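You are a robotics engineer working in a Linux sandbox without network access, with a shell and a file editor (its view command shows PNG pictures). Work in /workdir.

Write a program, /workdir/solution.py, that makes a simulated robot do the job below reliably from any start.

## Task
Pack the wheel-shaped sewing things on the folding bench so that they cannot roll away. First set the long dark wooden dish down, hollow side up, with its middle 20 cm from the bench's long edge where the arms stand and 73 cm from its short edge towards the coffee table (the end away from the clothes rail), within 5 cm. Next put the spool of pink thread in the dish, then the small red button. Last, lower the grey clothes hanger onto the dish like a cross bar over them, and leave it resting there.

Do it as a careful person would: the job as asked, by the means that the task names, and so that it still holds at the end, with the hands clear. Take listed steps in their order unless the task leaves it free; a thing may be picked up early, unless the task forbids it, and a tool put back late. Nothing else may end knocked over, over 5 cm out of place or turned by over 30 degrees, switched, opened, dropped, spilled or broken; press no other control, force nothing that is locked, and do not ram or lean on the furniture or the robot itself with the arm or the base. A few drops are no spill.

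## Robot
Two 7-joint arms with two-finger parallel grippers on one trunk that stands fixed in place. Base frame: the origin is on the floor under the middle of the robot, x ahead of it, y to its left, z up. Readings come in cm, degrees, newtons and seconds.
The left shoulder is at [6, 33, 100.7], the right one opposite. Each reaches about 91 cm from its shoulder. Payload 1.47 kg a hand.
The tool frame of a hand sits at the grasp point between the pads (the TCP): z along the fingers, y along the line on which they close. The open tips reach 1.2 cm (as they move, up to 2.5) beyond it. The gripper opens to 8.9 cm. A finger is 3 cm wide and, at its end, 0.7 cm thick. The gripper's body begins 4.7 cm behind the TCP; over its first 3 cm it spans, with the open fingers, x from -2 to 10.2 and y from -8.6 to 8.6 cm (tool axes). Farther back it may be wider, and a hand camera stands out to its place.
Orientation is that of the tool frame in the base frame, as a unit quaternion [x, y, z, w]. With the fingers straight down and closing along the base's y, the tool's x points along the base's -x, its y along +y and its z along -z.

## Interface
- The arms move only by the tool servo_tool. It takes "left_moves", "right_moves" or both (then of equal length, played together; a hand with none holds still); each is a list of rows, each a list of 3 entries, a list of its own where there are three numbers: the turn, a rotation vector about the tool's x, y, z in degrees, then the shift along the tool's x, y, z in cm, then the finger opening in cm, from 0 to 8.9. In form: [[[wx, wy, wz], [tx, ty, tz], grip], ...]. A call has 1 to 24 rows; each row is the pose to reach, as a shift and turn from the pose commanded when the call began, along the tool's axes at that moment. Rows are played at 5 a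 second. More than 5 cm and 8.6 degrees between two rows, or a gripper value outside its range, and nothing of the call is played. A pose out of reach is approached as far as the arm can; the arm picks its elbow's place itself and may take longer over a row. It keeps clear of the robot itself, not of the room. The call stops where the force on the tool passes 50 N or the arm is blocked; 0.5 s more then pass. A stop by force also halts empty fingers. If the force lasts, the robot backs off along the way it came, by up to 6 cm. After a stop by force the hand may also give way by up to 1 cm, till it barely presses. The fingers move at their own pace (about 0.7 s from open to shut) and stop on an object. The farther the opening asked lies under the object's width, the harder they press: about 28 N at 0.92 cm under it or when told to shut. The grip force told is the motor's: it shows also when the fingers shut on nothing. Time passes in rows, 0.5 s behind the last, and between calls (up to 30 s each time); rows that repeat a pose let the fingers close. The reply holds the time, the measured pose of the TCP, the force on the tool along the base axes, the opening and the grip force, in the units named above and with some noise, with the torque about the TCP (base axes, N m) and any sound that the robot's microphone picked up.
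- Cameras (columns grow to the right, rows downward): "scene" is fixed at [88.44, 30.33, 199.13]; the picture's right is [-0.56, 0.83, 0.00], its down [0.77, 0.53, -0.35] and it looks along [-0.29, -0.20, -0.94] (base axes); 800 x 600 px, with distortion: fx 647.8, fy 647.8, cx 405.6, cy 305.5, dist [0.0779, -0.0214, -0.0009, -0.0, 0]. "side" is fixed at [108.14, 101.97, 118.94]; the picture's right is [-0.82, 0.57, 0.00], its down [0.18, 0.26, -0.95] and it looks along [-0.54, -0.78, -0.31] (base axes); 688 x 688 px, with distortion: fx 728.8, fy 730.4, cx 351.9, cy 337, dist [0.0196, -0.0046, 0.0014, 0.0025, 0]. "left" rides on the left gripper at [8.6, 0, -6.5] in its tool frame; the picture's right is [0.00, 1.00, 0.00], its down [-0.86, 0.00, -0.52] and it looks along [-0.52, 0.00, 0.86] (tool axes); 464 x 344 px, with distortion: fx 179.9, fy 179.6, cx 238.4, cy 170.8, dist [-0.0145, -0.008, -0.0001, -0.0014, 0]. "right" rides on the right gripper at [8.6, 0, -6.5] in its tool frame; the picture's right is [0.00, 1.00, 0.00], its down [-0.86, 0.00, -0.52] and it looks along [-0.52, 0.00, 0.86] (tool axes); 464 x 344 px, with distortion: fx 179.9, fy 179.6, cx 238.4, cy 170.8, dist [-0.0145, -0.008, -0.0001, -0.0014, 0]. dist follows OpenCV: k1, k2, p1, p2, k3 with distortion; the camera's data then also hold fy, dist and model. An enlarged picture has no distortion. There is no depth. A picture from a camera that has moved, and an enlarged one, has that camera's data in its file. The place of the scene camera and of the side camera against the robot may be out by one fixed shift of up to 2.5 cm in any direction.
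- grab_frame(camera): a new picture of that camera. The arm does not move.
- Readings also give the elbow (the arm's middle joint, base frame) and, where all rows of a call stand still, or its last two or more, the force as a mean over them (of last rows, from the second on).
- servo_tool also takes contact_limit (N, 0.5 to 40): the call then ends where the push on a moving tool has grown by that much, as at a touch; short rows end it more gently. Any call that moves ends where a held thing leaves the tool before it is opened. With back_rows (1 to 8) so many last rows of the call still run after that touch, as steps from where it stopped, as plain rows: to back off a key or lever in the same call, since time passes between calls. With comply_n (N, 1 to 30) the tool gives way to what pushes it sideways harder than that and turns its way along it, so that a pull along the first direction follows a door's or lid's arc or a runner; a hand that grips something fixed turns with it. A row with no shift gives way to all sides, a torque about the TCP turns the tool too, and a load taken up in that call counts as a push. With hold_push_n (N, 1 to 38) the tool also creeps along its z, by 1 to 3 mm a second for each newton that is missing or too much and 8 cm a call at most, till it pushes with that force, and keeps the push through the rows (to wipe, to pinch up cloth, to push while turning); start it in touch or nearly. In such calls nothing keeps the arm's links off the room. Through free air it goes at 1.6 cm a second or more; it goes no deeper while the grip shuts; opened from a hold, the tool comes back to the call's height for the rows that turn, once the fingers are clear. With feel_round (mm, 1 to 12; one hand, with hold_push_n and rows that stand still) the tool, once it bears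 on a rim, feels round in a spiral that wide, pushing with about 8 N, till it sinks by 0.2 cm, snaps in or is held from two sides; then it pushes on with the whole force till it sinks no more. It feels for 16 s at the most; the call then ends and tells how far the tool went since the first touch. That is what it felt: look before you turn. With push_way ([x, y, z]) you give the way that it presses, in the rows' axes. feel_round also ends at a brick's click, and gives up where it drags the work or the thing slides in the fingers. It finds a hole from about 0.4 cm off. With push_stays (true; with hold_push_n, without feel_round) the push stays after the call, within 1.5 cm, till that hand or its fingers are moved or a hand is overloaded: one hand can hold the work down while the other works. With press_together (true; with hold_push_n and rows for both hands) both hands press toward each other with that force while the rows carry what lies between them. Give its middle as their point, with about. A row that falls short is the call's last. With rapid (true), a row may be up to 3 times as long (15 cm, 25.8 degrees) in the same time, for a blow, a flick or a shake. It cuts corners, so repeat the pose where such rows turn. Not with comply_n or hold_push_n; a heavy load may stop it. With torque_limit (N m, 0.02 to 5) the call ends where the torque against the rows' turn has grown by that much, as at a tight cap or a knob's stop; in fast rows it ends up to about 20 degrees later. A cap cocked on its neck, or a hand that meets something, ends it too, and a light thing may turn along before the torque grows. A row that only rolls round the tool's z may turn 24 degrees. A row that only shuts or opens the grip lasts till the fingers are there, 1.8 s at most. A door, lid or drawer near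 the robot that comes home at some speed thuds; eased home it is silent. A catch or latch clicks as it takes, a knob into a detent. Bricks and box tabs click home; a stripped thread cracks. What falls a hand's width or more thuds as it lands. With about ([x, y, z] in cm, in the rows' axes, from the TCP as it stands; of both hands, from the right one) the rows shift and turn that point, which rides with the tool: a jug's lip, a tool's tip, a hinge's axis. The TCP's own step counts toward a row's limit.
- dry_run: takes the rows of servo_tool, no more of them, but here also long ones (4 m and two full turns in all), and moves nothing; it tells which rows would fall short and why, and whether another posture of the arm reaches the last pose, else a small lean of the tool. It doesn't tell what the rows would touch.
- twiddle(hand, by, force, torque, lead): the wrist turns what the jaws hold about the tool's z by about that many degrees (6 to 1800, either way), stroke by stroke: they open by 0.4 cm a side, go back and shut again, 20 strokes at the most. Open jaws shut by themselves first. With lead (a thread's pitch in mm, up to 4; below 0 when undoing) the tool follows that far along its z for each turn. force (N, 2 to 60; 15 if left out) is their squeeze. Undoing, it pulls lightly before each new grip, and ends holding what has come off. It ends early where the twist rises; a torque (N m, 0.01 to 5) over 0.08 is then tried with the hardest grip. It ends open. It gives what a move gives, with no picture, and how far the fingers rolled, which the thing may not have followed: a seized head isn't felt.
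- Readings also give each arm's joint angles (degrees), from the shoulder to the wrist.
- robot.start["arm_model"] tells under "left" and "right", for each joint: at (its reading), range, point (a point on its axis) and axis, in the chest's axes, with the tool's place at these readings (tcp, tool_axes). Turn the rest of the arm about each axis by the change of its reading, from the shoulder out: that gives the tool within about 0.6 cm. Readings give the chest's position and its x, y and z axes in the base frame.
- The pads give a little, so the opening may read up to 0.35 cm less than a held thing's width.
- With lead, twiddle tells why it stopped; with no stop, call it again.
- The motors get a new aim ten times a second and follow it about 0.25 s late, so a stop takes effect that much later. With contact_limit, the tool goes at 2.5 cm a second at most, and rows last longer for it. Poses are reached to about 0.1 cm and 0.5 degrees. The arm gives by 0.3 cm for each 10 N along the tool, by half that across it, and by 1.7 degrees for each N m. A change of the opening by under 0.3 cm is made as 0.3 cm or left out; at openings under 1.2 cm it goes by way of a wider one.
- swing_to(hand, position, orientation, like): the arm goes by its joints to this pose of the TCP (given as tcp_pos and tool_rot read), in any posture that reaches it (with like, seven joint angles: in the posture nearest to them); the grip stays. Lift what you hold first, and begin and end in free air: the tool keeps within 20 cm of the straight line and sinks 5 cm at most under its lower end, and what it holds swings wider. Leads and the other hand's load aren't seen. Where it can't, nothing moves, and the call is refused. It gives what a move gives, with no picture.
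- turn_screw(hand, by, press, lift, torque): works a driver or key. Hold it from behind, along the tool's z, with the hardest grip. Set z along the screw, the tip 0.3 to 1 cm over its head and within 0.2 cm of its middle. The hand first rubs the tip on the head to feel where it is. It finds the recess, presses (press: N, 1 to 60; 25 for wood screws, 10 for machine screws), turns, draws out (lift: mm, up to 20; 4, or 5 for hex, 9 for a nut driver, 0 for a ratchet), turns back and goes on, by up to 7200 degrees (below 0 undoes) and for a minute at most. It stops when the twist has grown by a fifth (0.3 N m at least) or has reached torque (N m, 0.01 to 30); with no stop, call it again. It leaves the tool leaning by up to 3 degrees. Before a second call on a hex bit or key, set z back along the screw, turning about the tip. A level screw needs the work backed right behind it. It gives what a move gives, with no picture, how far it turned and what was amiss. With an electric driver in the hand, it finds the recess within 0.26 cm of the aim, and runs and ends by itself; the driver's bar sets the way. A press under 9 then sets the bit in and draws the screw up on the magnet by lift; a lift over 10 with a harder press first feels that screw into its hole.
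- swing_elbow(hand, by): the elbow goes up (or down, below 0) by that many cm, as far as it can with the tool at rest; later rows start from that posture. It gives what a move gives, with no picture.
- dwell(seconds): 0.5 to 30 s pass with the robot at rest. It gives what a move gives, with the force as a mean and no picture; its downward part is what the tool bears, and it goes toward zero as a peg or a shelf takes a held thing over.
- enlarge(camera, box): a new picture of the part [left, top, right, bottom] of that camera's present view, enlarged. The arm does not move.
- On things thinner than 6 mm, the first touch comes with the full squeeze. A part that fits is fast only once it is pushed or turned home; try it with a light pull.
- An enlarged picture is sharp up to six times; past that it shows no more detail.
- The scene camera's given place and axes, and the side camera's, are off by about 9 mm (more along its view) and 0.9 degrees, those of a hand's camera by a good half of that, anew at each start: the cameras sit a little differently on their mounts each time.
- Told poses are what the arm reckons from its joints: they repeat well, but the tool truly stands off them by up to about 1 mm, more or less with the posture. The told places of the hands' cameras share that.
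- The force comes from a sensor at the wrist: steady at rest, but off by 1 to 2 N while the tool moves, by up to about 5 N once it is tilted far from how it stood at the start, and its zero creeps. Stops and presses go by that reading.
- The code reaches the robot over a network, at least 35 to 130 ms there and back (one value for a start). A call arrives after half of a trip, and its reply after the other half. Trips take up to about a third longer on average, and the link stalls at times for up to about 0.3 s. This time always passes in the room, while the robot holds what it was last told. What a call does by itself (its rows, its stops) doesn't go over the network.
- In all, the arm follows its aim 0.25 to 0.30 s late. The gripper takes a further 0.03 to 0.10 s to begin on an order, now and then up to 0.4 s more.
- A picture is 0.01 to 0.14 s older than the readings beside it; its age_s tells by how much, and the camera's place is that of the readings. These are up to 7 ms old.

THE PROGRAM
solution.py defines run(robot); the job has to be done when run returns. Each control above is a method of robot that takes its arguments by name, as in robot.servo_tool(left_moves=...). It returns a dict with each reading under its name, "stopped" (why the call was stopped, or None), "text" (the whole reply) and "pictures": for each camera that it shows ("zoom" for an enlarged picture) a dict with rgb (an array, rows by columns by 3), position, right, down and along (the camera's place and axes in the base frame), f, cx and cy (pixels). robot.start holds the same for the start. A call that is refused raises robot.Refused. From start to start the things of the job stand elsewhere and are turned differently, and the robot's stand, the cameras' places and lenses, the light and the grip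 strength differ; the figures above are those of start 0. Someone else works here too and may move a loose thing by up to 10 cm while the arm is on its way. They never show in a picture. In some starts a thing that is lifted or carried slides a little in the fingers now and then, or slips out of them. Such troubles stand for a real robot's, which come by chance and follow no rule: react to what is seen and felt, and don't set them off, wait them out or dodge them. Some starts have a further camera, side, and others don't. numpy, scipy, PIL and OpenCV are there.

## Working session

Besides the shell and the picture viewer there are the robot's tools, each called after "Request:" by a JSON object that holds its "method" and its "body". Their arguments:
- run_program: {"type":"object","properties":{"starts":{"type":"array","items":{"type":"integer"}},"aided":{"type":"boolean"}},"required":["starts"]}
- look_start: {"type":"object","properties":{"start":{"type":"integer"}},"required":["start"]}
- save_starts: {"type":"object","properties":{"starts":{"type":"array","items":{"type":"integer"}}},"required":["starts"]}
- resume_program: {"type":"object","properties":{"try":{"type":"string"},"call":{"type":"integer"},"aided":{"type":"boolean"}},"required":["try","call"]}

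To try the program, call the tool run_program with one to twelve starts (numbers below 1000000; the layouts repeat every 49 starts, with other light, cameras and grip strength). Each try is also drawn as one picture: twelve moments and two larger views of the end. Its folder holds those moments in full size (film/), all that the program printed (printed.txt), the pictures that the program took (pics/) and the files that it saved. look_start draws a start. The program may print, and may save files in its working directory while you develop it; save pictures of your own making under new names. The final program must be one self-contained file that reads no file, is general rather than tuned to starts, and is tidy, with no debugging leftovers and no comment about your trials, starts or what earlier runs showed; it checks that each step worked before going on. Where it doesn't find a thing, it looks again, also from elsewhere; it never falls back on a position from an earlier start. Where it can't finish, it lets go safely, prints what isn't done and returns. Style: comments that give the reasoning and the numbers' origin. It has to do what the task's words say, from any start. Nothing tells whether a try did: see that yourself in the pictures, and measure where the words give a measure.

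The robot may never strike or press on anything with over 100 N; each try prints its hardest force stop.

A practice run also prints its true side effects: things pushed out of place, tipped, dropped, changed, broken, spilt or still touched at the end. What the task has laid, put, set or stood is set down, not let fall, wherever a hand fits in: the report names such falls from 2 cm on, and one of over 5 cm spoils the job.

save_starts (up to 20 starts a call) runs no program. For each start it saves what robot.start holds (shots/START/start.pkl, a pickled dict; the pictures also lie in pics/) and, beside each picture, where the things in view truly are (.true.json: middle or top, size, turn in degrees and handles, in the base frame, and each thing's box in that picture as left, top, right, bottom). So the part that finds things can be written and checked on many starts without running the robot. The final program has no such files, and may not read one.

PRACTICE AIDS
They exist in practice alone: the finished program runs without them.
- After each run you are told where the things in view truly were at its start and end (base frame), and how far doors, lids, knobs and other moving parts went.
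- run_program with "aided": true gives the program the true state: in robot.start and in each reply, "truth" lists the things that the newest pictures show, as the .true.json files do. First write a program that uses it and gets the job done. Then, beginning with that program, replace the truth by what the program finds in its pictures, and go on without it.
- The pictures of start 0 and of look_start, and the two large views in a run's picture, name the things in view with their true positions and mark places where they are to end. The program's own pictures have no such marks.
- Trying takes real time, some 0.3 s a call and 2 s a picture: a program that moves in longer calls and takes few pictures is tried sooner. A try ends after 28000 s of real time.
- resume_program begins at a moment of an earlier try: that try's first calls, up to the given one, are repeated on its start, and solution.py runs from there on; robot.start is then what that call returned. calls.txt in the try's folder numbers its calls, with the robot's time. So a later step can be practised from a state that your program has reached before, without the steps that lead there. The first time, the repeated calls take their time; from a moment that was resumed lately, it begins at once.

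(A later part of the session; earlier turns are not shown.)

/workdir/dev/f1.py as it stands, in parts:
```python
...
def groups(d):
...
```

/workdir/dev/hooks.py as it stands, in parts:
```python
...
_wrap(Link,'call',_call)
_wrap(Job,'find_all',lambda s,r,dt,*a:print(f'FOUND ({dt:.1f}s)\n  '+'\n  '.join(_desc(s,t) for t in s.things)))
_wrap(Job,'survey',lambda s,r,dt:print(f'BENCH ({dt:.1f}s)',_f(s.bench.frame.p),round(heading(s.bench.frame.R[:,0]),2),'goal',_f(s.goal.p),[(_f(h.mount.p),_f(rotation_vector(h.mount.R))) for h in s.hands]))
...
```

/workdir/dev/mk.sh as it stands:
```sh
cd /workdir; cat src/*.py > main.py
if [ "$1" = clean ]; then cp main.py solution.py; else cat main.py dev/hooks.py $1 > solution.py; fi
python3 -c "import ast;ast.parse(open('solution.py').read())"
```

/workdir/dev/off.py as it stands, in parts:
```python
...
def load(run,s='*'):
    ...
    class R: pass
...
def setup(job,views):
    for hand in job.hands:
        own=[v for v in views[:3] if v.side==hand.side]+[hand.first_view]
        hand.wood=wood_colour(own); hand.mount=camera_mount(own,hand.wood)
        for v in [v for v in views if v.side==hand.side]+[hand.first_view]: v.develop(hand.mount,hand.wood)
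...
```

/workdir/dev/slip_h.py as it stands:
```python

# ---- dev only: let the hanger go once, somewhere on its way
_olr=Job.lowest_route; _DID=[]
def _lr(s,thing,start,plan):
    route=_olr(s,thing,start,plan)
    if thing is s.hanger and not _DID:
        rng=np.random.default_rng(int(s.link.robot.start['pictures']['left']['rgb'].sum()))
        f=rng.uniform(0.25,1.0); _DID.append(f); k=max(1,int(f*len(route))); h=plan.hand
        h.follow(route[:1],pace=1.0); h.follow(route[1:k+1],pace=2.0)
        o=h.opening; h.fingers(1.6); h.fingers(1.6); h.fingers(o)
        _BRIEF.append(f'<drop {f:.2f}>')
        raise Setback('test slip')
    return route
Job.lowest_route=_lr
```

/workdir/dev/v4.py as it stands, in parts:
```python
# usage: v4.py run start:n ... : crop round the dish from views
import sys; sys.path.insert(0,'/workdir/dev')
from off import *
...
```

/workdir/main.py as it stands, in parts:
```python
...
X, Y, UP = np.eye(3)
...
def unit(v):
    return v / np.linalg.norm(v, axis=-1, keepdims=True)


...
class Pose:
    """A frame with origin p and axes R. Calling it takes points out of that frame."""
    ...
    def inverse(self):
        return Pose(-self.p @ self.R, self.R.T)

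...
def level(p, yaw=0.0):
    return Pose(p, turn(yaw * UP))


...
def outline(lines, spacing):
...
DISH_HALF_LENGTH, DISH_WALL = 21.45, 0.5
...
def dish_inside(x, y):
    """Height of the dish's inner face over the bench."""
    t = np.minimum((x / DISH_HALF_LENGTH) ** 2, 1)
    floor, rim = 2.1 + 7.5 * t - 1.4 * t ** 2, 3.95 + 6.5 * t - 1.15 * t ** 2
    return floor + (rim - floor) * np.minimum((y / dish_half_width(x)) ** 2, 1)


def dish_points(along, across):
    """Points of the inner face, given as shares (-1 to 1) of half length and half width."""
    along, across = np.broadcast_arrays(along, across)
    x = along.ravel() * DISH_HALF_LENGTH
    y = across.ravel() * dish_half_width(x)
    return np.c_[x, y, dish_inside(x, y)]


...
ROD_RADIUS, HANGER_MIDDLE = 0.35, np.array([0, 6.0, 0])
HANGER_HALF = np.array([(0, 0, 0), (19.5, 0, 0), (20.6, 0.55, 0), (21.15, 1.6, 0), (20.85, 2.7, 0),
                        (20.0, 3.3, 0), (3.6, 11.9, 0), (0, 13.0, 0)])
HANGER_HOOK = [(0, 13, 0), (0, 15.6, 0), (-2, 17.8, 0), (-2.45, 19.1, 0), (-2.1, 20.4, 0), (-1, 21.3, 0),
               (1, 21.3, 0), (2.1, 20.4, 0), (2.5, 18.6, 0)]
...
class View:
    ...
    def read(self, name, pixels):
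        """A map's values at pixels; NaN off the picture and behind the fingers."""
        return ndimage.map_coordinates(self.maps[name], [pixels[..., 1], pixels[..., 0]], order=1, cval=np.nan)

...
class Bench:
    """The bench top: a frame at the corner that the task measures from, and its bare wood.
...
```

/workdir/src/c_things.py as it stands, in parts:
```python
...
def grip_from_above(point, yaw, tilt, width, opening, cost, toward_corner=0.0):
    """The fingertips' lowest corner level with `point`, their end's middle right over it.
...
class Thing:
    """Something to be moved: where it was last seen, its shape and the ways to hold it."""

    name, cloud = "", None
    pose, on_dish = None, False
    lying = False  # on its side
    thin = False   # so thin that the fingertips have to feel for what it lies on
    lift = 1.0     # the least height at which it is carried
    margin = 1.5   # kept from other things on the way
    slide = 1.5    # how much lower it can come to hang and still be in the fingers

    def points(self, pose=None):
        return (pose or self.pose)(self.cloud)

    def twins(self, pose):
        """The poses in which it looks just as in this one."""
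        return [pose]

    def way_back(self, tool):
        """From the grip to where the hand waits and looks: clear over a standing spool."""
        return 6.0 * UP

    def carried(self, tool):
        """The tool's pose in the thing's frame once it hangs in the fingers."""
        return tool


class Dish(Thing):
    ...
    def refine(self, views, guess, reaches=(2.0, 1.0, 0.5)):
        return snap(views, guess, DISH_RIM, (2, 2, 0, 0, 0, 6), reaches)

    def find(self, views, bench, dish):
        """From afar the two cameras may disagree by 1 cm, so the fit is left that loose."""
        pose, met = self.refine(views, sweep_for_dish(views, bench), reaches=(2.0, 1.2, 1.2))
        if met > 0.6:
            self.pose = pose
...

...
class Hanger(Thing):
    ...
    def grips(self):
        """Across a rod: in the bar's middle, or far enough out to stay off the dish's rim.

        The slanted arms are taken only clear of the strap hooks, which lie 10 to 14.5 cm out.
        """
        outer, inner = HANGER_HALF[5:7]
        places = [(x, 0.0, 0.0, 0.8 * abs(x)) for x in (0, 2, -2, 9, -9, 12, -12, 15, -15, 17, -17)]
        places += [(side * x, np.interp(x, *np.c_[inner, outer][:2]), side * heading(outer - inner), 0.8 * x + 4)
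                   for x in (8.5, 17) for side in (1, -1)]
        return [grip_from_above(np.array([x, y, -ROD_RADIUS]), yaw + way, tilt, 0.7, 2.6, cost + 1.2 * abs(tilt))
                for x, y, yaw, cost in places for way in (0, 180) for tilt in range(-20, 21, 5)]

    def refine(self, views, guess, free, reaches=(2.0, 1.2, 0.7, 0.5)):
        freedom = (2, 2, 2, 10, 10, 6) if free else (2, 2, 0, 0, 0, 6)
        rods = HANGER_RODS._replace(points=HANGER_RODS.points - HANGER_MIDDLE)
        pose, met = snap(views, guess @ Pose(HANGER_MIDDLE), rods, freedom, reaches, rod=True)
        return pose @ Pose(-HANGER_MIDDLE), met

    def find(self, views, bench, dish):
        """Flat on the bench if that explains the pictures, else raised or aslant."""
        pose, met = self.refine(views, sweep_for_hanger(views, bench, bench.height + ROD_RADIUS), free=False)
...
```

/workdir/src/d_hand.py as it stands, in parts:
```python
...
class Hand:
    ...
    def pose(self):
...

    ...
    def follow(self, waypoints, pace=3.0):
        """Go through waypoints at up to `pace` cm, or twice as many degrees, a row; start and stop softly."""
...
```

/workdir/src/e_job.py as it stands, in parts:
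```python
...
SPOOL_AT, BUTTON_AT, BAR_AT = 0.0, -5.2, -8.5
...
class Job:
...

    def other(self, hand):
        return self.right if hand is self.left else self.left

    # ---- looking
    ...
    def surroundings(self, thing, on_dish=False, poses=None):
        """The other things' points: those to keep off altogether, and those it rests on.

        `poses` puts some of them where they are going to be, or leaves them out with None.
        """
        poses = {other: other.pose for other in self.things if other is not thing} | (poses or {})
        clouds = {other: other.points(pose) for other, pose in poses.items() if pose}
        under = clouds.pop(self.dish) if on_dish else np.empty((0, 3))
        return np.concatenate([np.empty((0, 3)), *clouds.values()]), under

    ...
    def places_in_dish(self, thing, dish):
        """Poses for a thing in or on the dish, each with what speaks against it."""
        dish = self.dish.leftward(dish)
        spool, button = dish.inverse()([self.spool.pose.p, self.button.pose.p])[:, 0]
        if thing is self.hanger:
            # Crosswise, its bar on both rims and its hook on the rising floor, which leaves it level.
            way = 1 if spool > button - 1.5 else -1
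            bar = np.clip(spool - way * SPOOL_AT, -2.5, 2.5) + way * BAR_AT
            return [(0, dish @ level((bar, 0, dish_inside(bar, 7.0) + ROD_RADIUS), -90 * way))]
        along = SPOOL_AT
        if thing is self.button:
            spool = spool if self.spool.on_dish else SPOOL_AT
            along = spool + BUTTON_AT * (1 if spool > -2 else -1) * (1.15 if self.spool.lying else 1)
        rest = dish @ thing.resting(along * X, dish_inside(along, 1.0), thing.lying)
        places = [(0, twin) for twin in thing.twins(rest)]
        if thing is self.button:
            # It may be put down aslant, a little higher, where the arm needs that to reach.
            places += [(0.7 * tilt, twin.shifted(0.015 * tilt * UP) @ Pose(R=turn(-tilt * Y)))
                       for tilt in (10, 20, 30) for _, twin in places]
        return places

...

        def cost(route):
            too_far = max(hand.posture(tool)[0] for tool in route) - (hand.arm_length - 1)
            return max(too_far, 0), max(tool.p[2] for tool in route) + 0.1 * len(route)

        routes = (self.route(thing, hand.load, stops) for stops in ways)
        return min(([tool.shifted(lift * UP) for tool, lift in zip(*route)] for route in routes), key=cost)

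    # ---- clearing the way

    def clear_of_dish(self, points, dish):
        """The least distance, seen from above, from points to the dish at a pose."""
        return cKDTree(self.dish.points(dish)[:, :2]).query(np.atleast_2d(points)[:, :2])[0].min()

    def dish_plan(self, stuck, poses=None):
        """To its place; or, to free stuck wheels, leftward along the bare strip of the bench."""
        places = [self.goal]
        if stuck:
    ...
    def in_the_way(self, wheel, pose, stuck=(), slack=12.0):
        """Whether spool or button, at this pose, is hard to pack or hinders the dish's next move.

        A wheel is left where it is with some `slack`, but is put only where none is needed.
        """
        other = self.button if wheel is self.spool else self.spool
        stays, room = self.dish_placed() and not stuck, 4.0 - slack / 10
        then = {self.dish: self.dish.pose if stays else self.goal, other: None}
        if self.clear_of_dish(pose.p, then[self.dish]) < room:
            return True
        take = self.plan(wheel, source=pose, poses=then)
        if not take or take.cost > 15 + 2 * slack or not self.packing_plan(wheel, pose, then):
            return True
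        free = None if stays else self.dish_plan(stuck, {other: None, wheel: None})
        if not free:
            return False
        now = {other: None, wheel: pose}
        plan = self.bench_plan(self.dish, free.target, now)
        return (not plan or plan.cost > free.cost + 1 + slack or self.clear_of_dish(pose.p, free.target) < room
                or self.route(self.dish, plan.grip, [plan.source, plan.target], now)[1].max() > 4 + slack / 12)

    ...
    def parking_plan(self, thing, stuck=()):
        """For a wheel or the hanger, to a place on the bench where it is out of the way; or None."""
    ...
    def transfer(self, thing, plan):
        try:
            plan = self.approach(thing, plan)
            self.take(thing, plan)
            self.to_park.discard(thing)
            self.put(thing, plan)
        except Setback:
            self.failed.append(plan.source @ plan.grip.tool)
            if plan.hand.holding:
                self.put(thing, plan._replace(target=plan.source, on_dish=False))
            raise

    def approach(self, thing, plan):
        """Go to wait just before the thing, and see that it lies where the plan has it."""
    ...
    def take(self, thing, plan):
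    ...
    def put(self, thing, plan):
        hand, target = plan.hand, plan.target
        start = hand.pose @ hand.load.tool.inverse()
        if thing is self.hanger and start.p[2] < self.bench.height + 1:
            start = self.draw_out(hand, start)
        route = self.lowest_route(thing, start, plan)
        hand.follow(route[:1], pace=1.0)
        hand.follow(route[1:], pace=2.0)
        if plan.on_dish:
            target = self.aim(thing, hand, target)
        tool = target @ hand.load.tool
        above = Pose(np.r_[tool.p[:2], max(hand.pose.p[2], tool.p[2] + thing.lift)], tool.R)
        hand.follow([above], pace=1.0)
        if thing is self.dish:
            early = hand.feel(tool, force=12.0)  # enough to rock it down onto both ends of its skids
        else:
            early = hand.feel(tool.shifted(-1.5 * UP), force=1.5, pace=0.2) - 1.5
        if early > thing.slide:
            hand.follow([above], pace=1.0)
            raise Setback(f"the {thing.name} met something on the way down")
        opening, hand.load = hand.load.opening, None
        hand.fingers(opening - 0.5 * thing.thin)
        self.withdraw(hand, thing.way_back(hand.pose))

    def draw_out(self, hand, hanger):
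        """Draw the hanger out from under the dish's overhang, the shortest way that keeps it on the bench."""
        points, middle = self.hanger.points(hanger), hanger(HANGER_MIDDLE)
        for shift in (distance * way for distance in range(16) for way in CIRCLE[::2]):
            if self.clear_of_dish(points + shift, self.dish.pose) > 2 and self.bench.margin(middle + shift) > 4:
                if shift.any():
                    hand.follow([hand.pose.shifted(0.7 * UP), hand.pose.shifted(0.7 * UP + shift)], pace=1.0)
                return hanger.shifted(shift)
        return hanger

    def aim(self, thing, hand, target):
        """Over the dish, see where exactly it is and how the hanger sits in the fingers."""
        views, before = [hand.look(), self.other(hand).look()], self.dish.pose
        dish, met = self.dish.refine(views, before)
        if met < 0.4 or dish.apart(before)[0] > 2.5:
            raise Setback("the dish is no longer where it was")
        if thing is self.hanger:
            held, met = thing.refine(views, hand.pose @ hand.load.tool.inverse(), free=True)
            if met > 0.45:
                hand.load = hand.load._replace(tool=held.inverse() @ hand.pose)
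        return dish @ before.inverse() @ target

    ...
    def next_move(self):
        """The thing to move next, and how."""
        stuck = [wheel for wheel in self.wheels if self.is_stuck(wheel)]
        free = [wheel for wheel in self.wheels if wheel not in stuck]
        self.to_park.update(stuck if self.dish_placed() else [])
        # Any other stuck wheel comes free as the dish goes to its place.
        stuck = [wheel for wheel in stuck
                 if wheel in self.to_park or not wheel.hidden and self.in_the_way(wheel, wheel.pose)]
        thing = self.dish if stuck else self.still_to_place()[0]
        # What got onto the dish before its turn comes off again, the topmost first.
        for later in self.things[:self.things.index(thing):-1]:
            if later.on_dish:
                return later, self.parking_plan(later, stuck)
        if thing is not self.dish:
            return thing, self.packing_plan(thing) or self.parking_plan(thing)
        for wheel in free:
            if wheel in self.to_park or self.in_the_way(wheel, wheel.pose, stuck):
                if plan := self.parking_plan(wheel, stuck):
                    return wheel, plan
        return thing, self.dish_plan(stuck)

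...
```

View /workdir/pics/o.png

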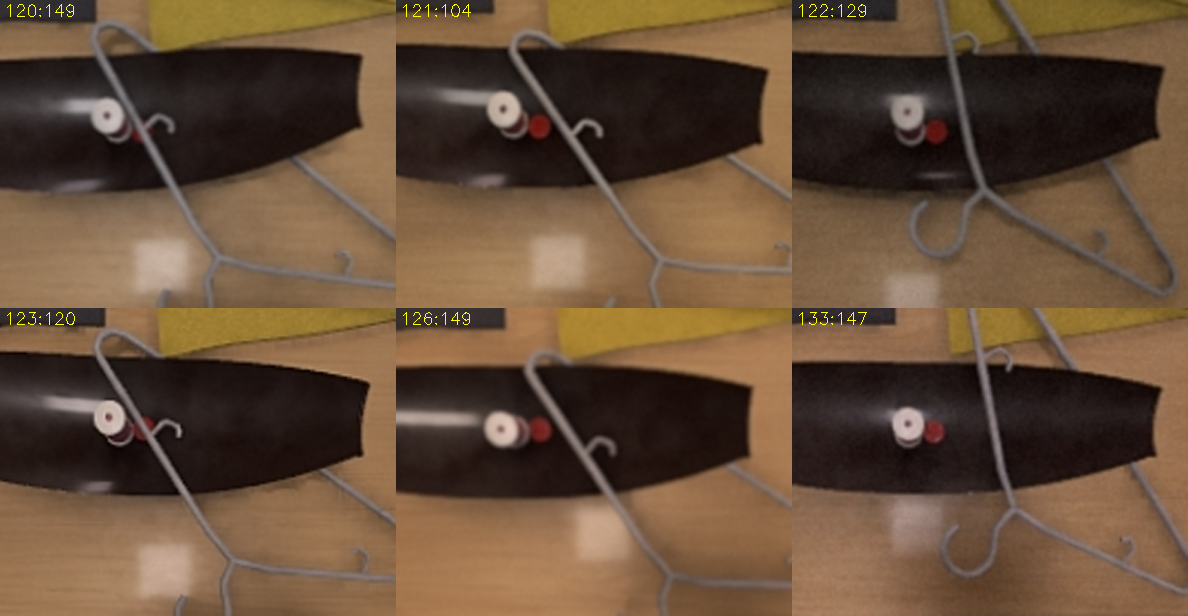

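```bash
cd /workdir && show(){ f=runs/023_start$1/log.txt; n=$(grep -n "$2" $f | sed -n $3p | cut -d: -f1); sed -n $((n-$4)),${n}p $f | grep -v -E 'pic (left|right)|tilt 22 |snap|  (dish|spool) \[' | sed -e 's/stopped in row \([0-9]*\) (.* hand): the force on the tool.*/TOUCH@\1/' -e 's/ q\[[^]]*\]//' | cut -c1-190; echo; }; show 120 "met something over" 1 17; show 123 "did not close on the hanger" 1 20;  show 121 "did not close on the hanger" 2 20; show 133 "did not close on the button" 3 18
```

```text
FOUND (2.7s)
  button [71.72, 5.06, 78.5] yaw 0.0 ON sc 0.95 | err [-0.38, 0.46] z 78.5 yaw 92.0 tilt 9
  hanger [61.75, -3.47, 80.13] yaw 55.3 tilt 14.5 raised True ON | err [0.25, 0.43] z 80.3 yaw -125.0 tilt 77
PLAN (0.3s) hanger right cost 21 from [61.12, -23.59, 78.2] yaw 55 tilt 15 to [55.78, -1.55, 83.38] yaw 3 tilt 0 on True
   #151 t294.1 swing right [61.14, -23.49, 96.08] yaw 55 tilt 14 F[0.4, 0.3, 0.3] w8.88 
   #152 t297.3 servo right [61.01, -23.71, 84.19] yaw 55 tilt 15 F[0.7, 0.4, 0.2] w2.56 
  CHECK hanger [61.2, -4.13, 79.58] yaw 55.1 tilt 14.0 raised True ON | err [-0.3, -0.23] z 80.3 yaw -125.0 tilt 77
   #155 t299.0 servo right [60.51, -24.27, 83.89] yaw 55 tilt 14 F[1.2, 0.6, 0.1] w2.56 
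   #156 t303.4 servo right [60.52, -24.19, 78.94] yaw 55 tilt 14 F[0.7, 0.7, 1.1] w2.56 TOUCH@19
   #157 t304.4 servo right [60.52, -24.2, 78.94] yaw 55 tilt 14 F[0.7, 0.8, 0.7] w2.56 
   #158 t306.7 servo right [60.53, -24.26, 84.94] yaw 55 tilt 14 F[0.7, 0.7, 0.2] w2.56 
   #159 t308.7 servo right [60.48, -24.23, 96.09] yaw 55 tilt 14 F[0.9, 0.6, 0.0] w2.56 
Looking again: the fingers met something over the hanger.

  button [72.87, 5.39, 78.52] yaw 0.0 ON sc 0.65 | err [0.07, 0.19] z 78.6 yaw -126.0 tilt 167
  hanger [62.39, -4.77, 80.89] yaw 59.2 tilt 15.9 raised True ON | err [0.49, -0.17] z 80.6 yaw -121.0 tilt 75
PLAN (0.3s) hanger right cost 22 from [63.11, -24.85, 78.61] yaw 59 tilt 16 to [55.69, -0.05, 83.49] yaw -2 tilt 0 on True
   #122 t237.0 swing right [63.21, -24.71, 96.14] yaw 59 tilt 16 F[0.0, 0.0, 0.0] w8.88 
   #123 t239.4 servo right [63.12, -24.89, 84.54] yaw 59 tilt 16 F[-0.1, 0.2, 0.0] w2.57 
  CHECK hanger [62.47, -4.12, 81.52] yaw 58.9 tilt 16.1 raised True ON | err [0.57, 0.48] z 80.6 yaw -121.0 tilt 75
   #126 t241.4 servo right [63.11, -24.18, 85.31] yaw 59 tilt 16 F[-0.2, 0.1, -0.1] w2.57 
   #127 t246.8 servo right [63.07, -24.26, 79.04] yaw 59 tilt 16 F[-0.5, 0.2, 0.7] w2.57 TOUCH@24
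   #128 t248.2 servo right [63.08, -24.27, 79.04] yaw 59 tilt 16 F[-0.4, 0.3, 0.4] w2.57 
      ~~ clothes hanger [61.9, -4.6, 80.6] yaw -121.0 tilt 75 -> [62.5, -4.6, 80.8] yaw -122.0 tilt 74
   #129 t249.6 servo right [63.16, -24.33, 79.26] yaw 59 tilt 16 F[-0.3, -0.2, 3.8] w0.0 
      ~~ clothes hanger [62.5, -4.6, 80.8] yaw -122.0 tilt 74 -> [61.9, -3.9, 80.6] yaw -125.0 tilt 75
   #130 t250.9 servo right [63.05, -24.34, 79.02] yaw 59 tilt 16 F[-0.1, 0.1, 0.0] w2.61 
   #131 t253.2 servo right [63.06, -24.31, 85.11] yaw 59 tilt 16 F[-0.1, 0.2, -0.1] w2.61 
   #132 t255.2 servo right [63.06, -24.34, 96.16] yaw 59 tilt 16 F[-0.2, 0.2, -0.1] w2.61 
Looking again: the fingers did not close on the hanger.

FOUND (1.8s)
  button [67.62, 6.23, 78.58] yaw 0.0 ON sc 0.48 | err [-0.28, 0.83] z 78.4 yaw 64.0 tilt 18
  hanger [65.62, -8.65, 81.18] yaw 49.2 tilt 24.8 raised True ON | err [0.42, -0.05] z 81.0 yaw -131.0 tilt 66
PLAN (0.4s) hanger right cost 24 from [67.81, -22.37, 78.41] yaw 49 tilt 25 to [56.71, 6.76, 83.78] yaw -52 tilt 0 on True
   #172 t341.9 swing right [63.96, -22.89, 96.09] yaw 49 tilt 25 F[-1.6, 0.9, -1.3] w8.88 
   #173 t345.2 servo right [67.8, -22.62, 84.35] yaw 49 tilt 25 F[-1.1, 1.0, -1.7] w2.57 
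  CHECK hanger [65.35, -8.76, 81.23] yaw 49.5 tilt 24.5 raised True ON | err [0.15, -0.16] z 81.0 yaw -131.0 tilt 66
   #176 t347.6 servo right [67.56, -22.47, 84.57] yaw 49 tilt 25 F[-1.2, 0.9, -2.1] w2.57 
   #177 t352.3 servo right [67.62, -22.47, 79.04] yaw 49 tilt 24 F[-1.2, 0.8, -1.4] w2.57 TOUCH@21
   #178 t353.7 servo right [67.63, -22.48, 79.05] yaw 49 tilt 24 F[-1.3, 0.8, -1.9] w2.57 
   #179 t354.9 servo right [67.62, -22.48, 79.05] yaw 49 tilt 24 F[-1.2, 1.1, -1.9] w0.0 
   #180 t356.3 servo right [67.62, -22.46, 79.08] yaw 50 tilt 24 F[-1.2, 1.1, -2.0] w2.61 
   #181 t358.6 servo right [67.63, -22.45, 85.08] yaw 50 tilt 24 F[-1.4, 1.0, -1.9] w2.61 
   #182 t360.6 servo right [64.65, -22.94, 96.02] yaw 50 tilt 24 F[-1.4, 1.2, -2.4] w2.61 
Looking again: the fingers did not close on the hanger.

FOUND (1.3s)
  button [68.31, 9.83, 78.45] yaw 0.0 ON sc 1.39 | err [0.31, -0.07] z 78.3 yaw 164.0 tilt 18
  hanger [55.47, -43.59, 76.44] yaw 85.8 tilt 0.0 raised False | err [0.27, 0.11] z 76.4 yaw -94.0 tilt 90
PLAN (1.0s) button left cost 46 from [68.31, 9.83, 80.7] yaw 105 tilt 0 to [56.0, 15.0, 78.54] yaw -15 tilt 0 on False
   #360 t693.6 swing left [68.33, 9.85, 96.06] yaw 105 tilt 0 F[0.2, 0.3, -0.3] w8.9 
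   #361 t695.8 servo left [68.31, 9.89, 86.73] yaw 105 tilt 0 F[-0.1, 0.4, 0.0] w3.65 
  CHECK button [68.07, 9.8, 78.43] yaw 0.0 ON sc 0.79 | err [0.07, -0.1] z 78.3 yaw 164.0 tilt 18
   #363 t697.4 servo left [68.06, 9.71, 86.67] yaw 105 tilt 0 F[0.1, 0.2, -0.3] w3.65 
   #364 t702.1 servo left [68.11, 9.75, 81.39] yaw 105 tilt 0 F[-0.3, 0.2, 0.6] w3.65 TOUCH@20
   #365 t703.6 servo left [68.13, 9.76, 81.4] yaw 105 tilt 0 F[-0.2, 0.1, 0.3] w3.65 
   #366 t704.8 servo left [68.03, 9.81, 81.39] yaw 105 tilt 0 F[0.3, 0.0, -0.2] w1.15 
   #367 t706.5 servo left [68.03, 9.81, 81.39] yaw 105 tilt 0 F[0.1, 0.0, -0.1] w3.65 
   #368 t708.7 servo left [68.07, 9.82, 87.48] yaw 105 tilt 0 F[0.1, 0.3, -0.7] w3.65 
   #369 t710.6 servo left [68.04, 9.81, 96.05] yaw 105 tilt 0 F[0.2, 0.1, -0.4] w3.65 
Looking again: the fingers did not close on the button.
```

```bash
cd /workdir && cp -r src src_bak1 && python3 - <<'E'
def sub(p,a,b):
    s=open(p).read(); assert s.count(a)==1,(p,a,s.count(a)); open(p,'w').write(s.replace(a,b))
def between(p,a,b,new):
    s=open(p).read(); i=s.index(a); j=s.index(b,i); open(p,'w').write(s[:i]+new+s[j:])
c,d,e='src/c_things.py','src/d_hand.py','src/e_job.py'
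between(c,'''        """Across a rod: in the bar's middle''','''    def refine(self, views, guess, free''','''        """Across a rod: in the bar's middle, or far enough out to stay off the dish's rim.

        The slanted arms are taken only clear of the strap hooks, which lie 10 to 14.5 cm out.
        The fingers close level however the hanger leans, so that both reach down beside the rod.
        """
        outer, inner = HANGER_HALF[5:7]
        places = [(x * X, X, 0.8 * abs(x)) for x in (0, 2, -2, 9, -9, 12, -12, 15, -15, 17, -17)]
        places += [((side * x, np.interp(x, *np.c_[inner, outer][:2]), 0), (outer - inner) * [1, side, 1], 0.8 * x + 4)
                   for x in (8.5, 17) for side in (1, -1)]
        ways = [grip_from_above(-ROD_RADIUS * UP, yaw, tilt, 0.7, 2.6, 1.2 * abs(tilt))
                for yaw in (0, 180) for tilt in range(-20, 21, 5)]
        grips = []
        for point, along, cost in places:
            across = np.cross(UP @ self.pose.R, along)
            rod = Pose(point, unit(np.array([along, across, np.cross(along, across)])).T)
            grips += [way._replace(tool=rod @ way.tool, cost=way.cost + cost) for way in ways]
        return grips

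''')
sub(e,'''        if thing is self.hanger and start.p[2] < self.bench.height + 1:
            start = self.draw_out(hand, start)
''','''        if thing is self.hanger and (way := self.way_out(start)):
            hand.follow([pose @ hand.load.tool for pose in way], pace=0.7)
            start = way[-1]
''')
between(e,"    def draw_out(self","    def aim(self","")
sub(e,'''    # ---- clearing the way
''','''    def way_out(self, hanger):
        """Poses that draw the hanger from under the dish, out past the nearer end; none if it is free.

        It may have fallen round that end like a ring, so each step keeps off the wall above and below.
        """
        wall, (along, across, _) = self.dish.points() - DISH_WALL / 2 * UP, self.dish.pose.R.T

        def caught(pose):
            offsets = wall - self.hanger.points(pose)[:, None]
            aside = np.linalg.norm(offsets[..., :2], axis=-1)
            return self.hanger.points(pose)[((aside < 2) & (offsets[..., 2] > 1 + aside)).any(1)]

        def merit(pose):
            gap = cKDTree(wall).query(self.hanger.points(pose))[0].min()
            return min(gap, 1.2) - 0.01 * len(caught(pose)) - 0.1 * pose.p[2]

        way = []
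        while len(under := caught(hanger)) and len(way) < 30:
            outward = np.sign(np.mean((under - self.dish.pose.p) @ along)) * along
            steps = (outward + y * across + z * UP for y in (-0.5, 0, 0.5) for z in (0.05, 0.3, 0.6))
            way.append(hanger := max(map(hanger.shifted, steps), key=merit))
        return way

    # ---- clearing the way
''')
E
sh dev/mk.sh dev/slip_h.py
cat > dev/w1.py <<'E'
import sys; sys.path.insert(0,'/workdir/dev')
from off import *
import time
for a in sys.argv[2:]:
    s,n=a.split(':'); job,views=load(sys.argv[1],s); setup(job,views)
    job.bench=Bench(views[:3],76.08); i=[k for k,v in enumerate(views) if v.n==int(n)][0]
    vs=views[i-2:i+1]; job.dish.find(vs,job.bench,job.dish); job.hanger.find(vs,job.bench,job.dish)
    t=time.time(); way=job.way_out(job.hanger.pose); dt=time.time()-t
    dense=cKDTree(job.dish.pose(dish_points(np.linspace(-1,1,150)[:,None],np.linspace(-1,1,45)))-.25*UP)
    rods=outline([HANGER_HALF, HANGER_HALF * [-1, 1, 1], HANGER_HOOK], .2).points
    g=[dense.query(p(rods))[0].min()-.6 for p in [job.hanger.pose]+way]
    print(a,len(way),f'{dt:.1f}s',np.round((way[-1].p-job.hanger.pose.p),1) if way else '', ' '.join(f'{x:.1f}' for x in g))
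E
python3 dev/w1.py 23 120:149 121:104 122:129 123:120 125:128 126:149 133:147
```

```text
120:149 11 0.3s [  4.  -10.8   4.2] -0.4 0.2 0.3 0.3 0.3 0.5 0.7 0.8 0.7 0.7 0.9 0.8
121:104 8 0.2s [ 3.8 -8.1  3.6] -0.0 0.2 0.4 0.5 0.7 0.8 0.7 0.9 0.8
122:129 7 0.2s [ 1.5 -7.   3.3] -0.2 0.2 0.6 0.9 0.8 0.9 0.7 0.8
123:120 9 0.3s [ 3.1 -9.1  3.4] 0.1 0.1 0.2 0.4 0.5 0.8 1.1 0.8 1.0 0.7
125:128 4 0.1s [-0.1 -4.   2.1] -0.0 0.3 0.6 0.8 0.8
126:149 9 0.2s [ 3.4 -9.   3.9] 0.1 0.2 0.2 0.3 0.4 0.7 0.8 1.0 0.9 0.8
133:147 5 0.1s [ 0.9 -5.   2.4] 0.1 0.5 0.8 0.8 1.0 0.9
```

```bash
cd /workdir && python3 - <<'E'
def sub(p,a,b,n=1):
    s=open(p).read(); assert s.count(a)==n,(p,a,s.count(a)); open(p,'w').write(s.replace(a,b))
def between(p,a,b,new):
    s=open(p).read(); i=s.index(a); j=s.index(b,i); open(p,'w').write(s[:i]+new+s[j:])
c,d,e='src/c_things.py','src/d_hand.py','src/e_job.py'
sub(e,'''    def other(self, hand):
        return self.right if hand is self.left else self.left
''','''    def other(self, one):
        """The other hand, or the other of spool and button."""
        first, second = self.hands if one in self.hands else self.wheels
        return second if one is first else first
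''')
sub(e,"        other = self.button if wheel is self.spool else self.spool\n","        other = self.other(wheel)\n",2)
sub(e,'''        `poses` puts some of them where they are going to be, or leaves them out with None.
        """
        poses = {other: other.pose for other in self.things if other is not thing} | (poses or {})
''','''        `poses` puts some of them where they are going to be, or leaves them out with None.
        """
        staying = (other for other in self.things if other is not thing and not (thing is self.dish and other.on_dish))
        poses = {other: other.pose for other in staying} | (poses or {})
''')
between(e,'''        spool, button = dish.inverse()([self.spool.pose.p''','''        rest = dish @ thing.resting''','''        at = {wheel: dish.inverse()(wheel.pose.p)[0] for wheel in self.wheels}
        if thing is self.hanger:
            # Crosswise, its bar on both rims and its hook on the rising floor, which leaves it level.
            way = 1 if at[self.spool] > at[self.button] - 1.5 else -1
            bar = np.clip(at[self.spool] - way * SPOOL_AT, -2.5, 2.5) + way * BAR_AT
            return [(0, dish @ level((bar, 0, dish_inside(bar, 7.0) + ROD_RADIUS), -90 * way))]
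        along, other = SPOOL_AT if thing is self.spool else BUTTON_AT, self.other(thing)
        if other.on_dish:
            along = at[other] + (BUTTON_AT - SPOOL_AT - 0.8 * self.spool.lying) * (1 if at[other] > -2 else -1)
''')
between(e,'''        # What got onto the dish before its turn comes off again''','''        if thing is not self.dish:
            return thing, self.packing_plan''','''        # What is on the dish before its turn comes off again, the spool before the button to give the
        # fingers room. If the hollow keeps them from closing on a wheel, that stays in as the lesser evil.
        for later in self.hanger, self.spool, self.button:
            if later.on_dish and self.things.index(later) > self.things.index(thing):
                plan = self.parking_plan(later, stuck)
                if later is self.hanger or plan and later.misses < 3:
                    return later, plan
''')
sub(e,"        free = [wheel for wheel in self.wheels if wheel not in stuck]\n","        free = [wheel for wheel in self.wheels if wheel not in stuck and not wheel.on_dish]\n")
sub(e,'''        try:
            plan = self.approach(thing, plan)
            self.take(thing, plan)
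            self.to_park.discard(thing)
''','''        try:
            thing.misses += 1
            plan = self.approach(thing, plan)
            self.take(thing, plan)
            thing.misses = 0
            self.to_park.discard(thing)
''')
sub(c,'''    pose, on_dish = None, False
''','''    pose, on_dish = None, False
    misses = 0     # goes at taking it that have come to nothing, in a row
''')
E
sh dev/mk.sh dev/slip_h.py;  awk 'length>120{print FILENAME":"FNR": "length}' src/*.py; python3 dev/sim.py 0 7 20 24 33
```

```text
0 X65 sl:1,t0/0,l1 bl:3,t0/0,l1 Dl:12,t60/60,l4 Sl:9,t5/5,l6 Bl:42,t0/10,l7 Hr:20,t0/0,l13
7 X70 sr:11,t20/20,l1 Dl:13,t60/60,l4 Sl:15,t25/25,l6 Br:37,t0/30,l8 Hr:29,t0/0,l13,SL0.8
20 X65 sr:6,t10/10,l1 Dl:14,t60/60,l4 Sl:11,t20/20,l6 Br:36,t0/20,l8 Hr:20,t0/0,l13
24 X70 br:36,t10/10,l1 Dr:35,t60/60,l4 Sl:11,t20/20,l7 Br:41,t0/20,l7 Hr:54,t20/20,l13,SL0.7
33 X70 sr:8,t10/10,l1 br:76,t20/20,l2 Dl:18,t60/60,l4 Sl:11,t20/20,l6 Bl:52,t0/30,l7 Hr:54,t20/20,l13,SL1.0
```

Request:
{"method": "run_program", "body": {"starts": [120,121,122,123,126,133], "aided": true}}

```text
start 120: the program ran to its end; ended at 340 s after 176 calls; force stops 0; side effects: none; picture: runs/024_start120/film.png
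truly, at the start (base frame, cm): wooden dish middle [62.9, 29.4, 80.6], turned -86.0 degrees; front of the bench top [65.0, 0.0, 76.0], turned -90.0 degrees; thread spool middle [67.9, -2.0, 78.1], turned -85.0 degrees; button middle [57.7, 3.9, 76.2], turned 73.0 degrees; clothes hanger middle [59.2, -40.0, 76.4], turned -90.0 degrees
truly, at the end (base frame, cm): wooden dish middle [72.3, 7.3, 80.6], turned -88.0 degrees; front of the bench top [65.0, 0.0, 76.0], turned -90.0 degrees; thread spool middle [72.5, 7.3, 80.3], turned -83.0 degrees; button middle [71.5, 4.9, 78.5], turned 94.0 degrees; clothes hanger middle [72.2, 10.5, 81.2], turned -178.0 degrees
s b D S B H <drop 0.51> [test slip] H => Done

start 121: the program ran to its end; ended at 259 s after 136 calls; force stops 0; side effects: none; picture: runs/024_start121/film.png
truly, at the start (base frame, cm): wooden dish middle [69.8, 54.3, 80.6], turned 88.0 degrees; front of the bench top [65.0, 0.0, 76.0], turned -90.0 degrees; thread spool middle [57.0, -3.5, 78.1], turned -146.0 degrees; button middle [58.0, 23.0, 76.2], turned -90.0 degrees; clothes hanger middle [59.2, -40.0, 76.4], turned -90.0 degrees
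truly, at the end (base frame, cm): wooden dish middle [72.3, 7.5, 80.6], turned 90.0 degrees; front of the bench top [65.0, 0.0, 76.0], turned -90.0 degrees; thread spool middle [72.7, 7.5, 80.2], turned -142.0 degrees; button middle [73.1, 2.8, 78.7], turned -106.0 degrees; clothes hanger middle [72.4, 10.3, 81.2], turned 179.0 degrees
D S B H <drop 0.42> [test slip] H => Done

start 122: the program ran to its end; ended at 331 s after 173 calls; force stops 0; side effects: none; picture: runs/024_start122/film.png
truly, at the start (base frame, cm): wooden dish middle [68.9, 20.4, 80.6], turned 114.0 degrees; front of the bench top [70.0, -5.0, 76.0], turned -90.0 degrees; thread spool middle [59.7, -11.3, 78.1], turned 174.0 degrees; button middle [76.6, -9.9, 76.2], turned -166.0 degrees; clothes hanger middle [64.2, -45.0, 76.4], turned -90.0 degrees
truly, at the end (base frame, cm): wooden dish middle [76.7, 2.7, 80.6], turned 90.0 degrees; front of the bench top [70.0, -5.0, 76.0], turned -90.0 degrees; thread spool middle [76.7, 2.6, 80.3], turned -171.0 degrees; button middle [76.8, -0.1, 78.5], turned -167.0 degrees; clothes hanger middle [76.7, 5.5, 81.2], turned 179.0 degrees
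b [the fingers did not close on the button] b D S B H <drop 0.63> [test slip] H => Done

start 123: the program ran to its end; ended at 254 s after 135 calls; force stops 0; side effects: none; picture: runs/024_start123/film.png
truly, at the start (base frame, cm): wooden dish middle [69.1, 40.7, 80.6], turned -81.0 degrees; front of the bench top [65.0, 0.0, 76.0], turned -90.0 degrees; thread spool middle [55.0, -10.3, 78.1], turned -35.0 degrees; button middle [61.0, 2.5, 76.2], turned 122.0 degrees; clothes hanger middle [59.2, -40.0, 76.4], turned -90.0 degrees
truly, at the end (base frame, cm): wooden dish middle [72.4, 7.3, 80.6], turned -86.0 degrees; front of the bench top [65.0, 0.0, 76.0], turned -90.0 degrees; thread spool middle [72.7, 7.3, 80.2], turned -13.0 degrees; button middle [73.0, 4.8, 78.5], turned -157.0 degrees; clothes hanger middle [72.3, 9.9, 81.2], turned -176.0 degrees
D S B H <drop 0.45> [test slip] H => Done

start 126: the program ran to its end; ended at 329 s after 176 calls; force stops 0; side effects: none; picture: runs/024_start126/film.png
truly, at the start (base frame, cm): wooden dish middle [66.8, 37.9, 80.6], turned 98.0 degrees; front of the bench top [60.0, 5.0, 76.0], turned -90.0 degrees; thread spool middle [63.2, 8.9, 78.1], turned 159.0 degrees; button middle [53.0, 30.4, 76.2], turned -90.0 degrees; clothes hanger middle [54.2, -35.0, 76.4], turned -90.0 degrees
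truly, at the end (base frame, cm): wooden dish middle [67.5, 13.0, 80.6], turned 90.0 degrees; front of the bench top [60.0, 5.0, 76.0], turned -90.0 degrees; thread spool middle [67.6, 13.1, 80.3], turned 174.0 degrees; button middle [67.9, 10.4, 78.5], turned -84.0 degrees; clothes hanger middle [67.5, 15.8, 81.2], turned 180.0 degrees; guest towel middle [83.5, -40.8, 76.8], its own corners [[79.7, -22.8, 76.5], [75.8, -51.7, 76.3], [87.1, -58.4, 76.3], [91.3, -29.8, 77.7]], 41% lying open
s b D S B H <drop 0.44> [test slip] H => Done

start 133: the program ran to its end; ended at 334 s after 173 calls; force stops 0; side effects: none; picture: runs/024_start133/film.png
truly, at the start (base frame, cm): wooden dish middle [68.1, 28.3, 80.6], turned -88.0 degrees; front of the bench top [60.0, -5.0, 76.0], turned -90.0 degrees; thread spool middle [54.9, -12.9, 78.1], turned -60.0 degrees; button middle [59.1, -6.6, 76.2], turned 15.0 degrees; clothes hanger middle [54.2, -45.0, 76.4], turned -90.0 degrees
truly, at the end (base frame, cm): wooden dish middle [67.3, 2.7, 80.6], turned -91.0 degrees; front of the bench top [60.0, -5.0, 76.0], turned -90.0 degrees; thread spool middle [67.3, 2.8, 80.3], turned -60.0 degrees; button middle [67.2, -1.8, 78.7], turned 55.0 degrees; clothes hanger middle [67.3, 5.6, 81.2], turned 178.0 degrees
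b D S B [the fingers did not close on the button] B H <drop 0.57> [test slip] H => Done
```

```bash
cd /workdir && cat > dev/slips.py <<'E'
import glob,re,sys
tot=0
for d in sorted(glob.glob('/workdir/runs/0*_start*')):
    try: L=open(d+'/log.txt').read().split('\n')
    except: continue
    if not any(l.startswith('PLAN') for l in L): continue
    tot+=1; plan=''; drop=False
    for i,l in enumerate(L):
        if l.startswith('PLAN'): plan=l; k=i
        if 'test slip' in l: break
        if 'Looking again: the thing has left' in l and (len(sys.argv)<2 or sys.argv[1] in plan):
            w=plan.split(); nm=w[2]
            last=[x for x in L[k:i] if x.startswith('   #') and 'servo' in x][-1]
            nxt=next((x for x in L[i:] if x.startswith('  '+nm)),'')
            print(d[-12:],nm,'on' if 'on True' in plan else 'park',re.search(r'from (\[.*?\]) yaw (\S+) tilt (\S+)',plan).groups(),'at',re.search(r'(\[.*?\]) yaw (\S+)',last).groups(),'->',re.search(r'\[.*?\]',nxt).group() if nxt else None,'LYING' in nxt,'ON' in nxt)
print(tot)
E
python3 dev/slips.py | awk '{print $2,$3}' | sort | uniq -c; python3 dev/slips.py spool
```

```text
      1  
     12 button on
      4 button park
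      6 dish on
      1 dish park
      5 spool on
/011_start18 spool on ('[56.08, -0.77, 79.45]', '-15', '5') at ('[59.0, 6.98, 85.21]', '-14') -> [54.35, -5.21, 77.5] True False
/014_start15 spool on ('[56.1, -20.91, 79.62]', '-45', '15') at ('[56.89, -2.73, 80.53]', '-33') -> [62.42, -71.64, 77.48] True False
/018_start70 spool on ('[61.15, -6.63, 79.79]', '-15', '20') at ('[65.11, 8.5, 86.03]', '-16') -> [72.79, 23.2, 77.6] True False
/020_start69 spool on ('[75.73, -19.67, 79.67]', '60', '20') at ('[75.64, -19.57, 85.74]', '60') -> [79.83, -13.49, 77.48] True False
/021_start69 spool on ('[75.75, -19.78, 79.67]', '60', '20') at ('[75.65, -19.58, 85.25]', '60') -> [76.11, -18.94, 78.23] False False
111
```

```bash
cd /workdir && for t in spool button dish; do sed -e "s/thing is s.hanger and not _DID/thing is s.$t and not _DID and (plan.on_dish or thing is s.dish)/" -e "s/h.fingers(1.6); h.fingers(1.6)/h.fingers(h.load.opening); h.fingers(h.load.opening)/" -e "s/rng.uniform(0.25,1.0)/rng.uniform(0.3,0.9)/" -e "s/; h.fingers(o)/; h.load=None/" dev/slip_h.py > dev/slip_$t.py; done; sh dev/mk.sh dev/slip_spool.py; tail -14 solution.py
```

```text
# ---- dev only: let the hanger go once, somewhere on its way
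_olr=Job.lowest_route; _DID=[]
def _lr(s,thing,start,plan):
    route=_olr(s,thing,start,plan)
    if thing is s.spool and not _DID and (plan.on_dish or thing is s.dish):
        rng=np.random.default_rng(int(s.link.robot.start['pictures']['left']['rgb'].sum()))
        f=rng.uniform(0.3,0.9); _DID.append(f); k=max(1,int(f*len(route))); h=plan.hand
        h.follow(route[:1],pace=1.0); h.follow(route[1:k+1],pace=2.0)
        o=h.opening; h.fingers(h.load.opening); h.fingers(h.load.opening); h.load=None
        _BRIEF.append(f'<drop {f:.2f}>')
        raise Setback('test slip')
    return route
Job.lowest_route=_lr
```

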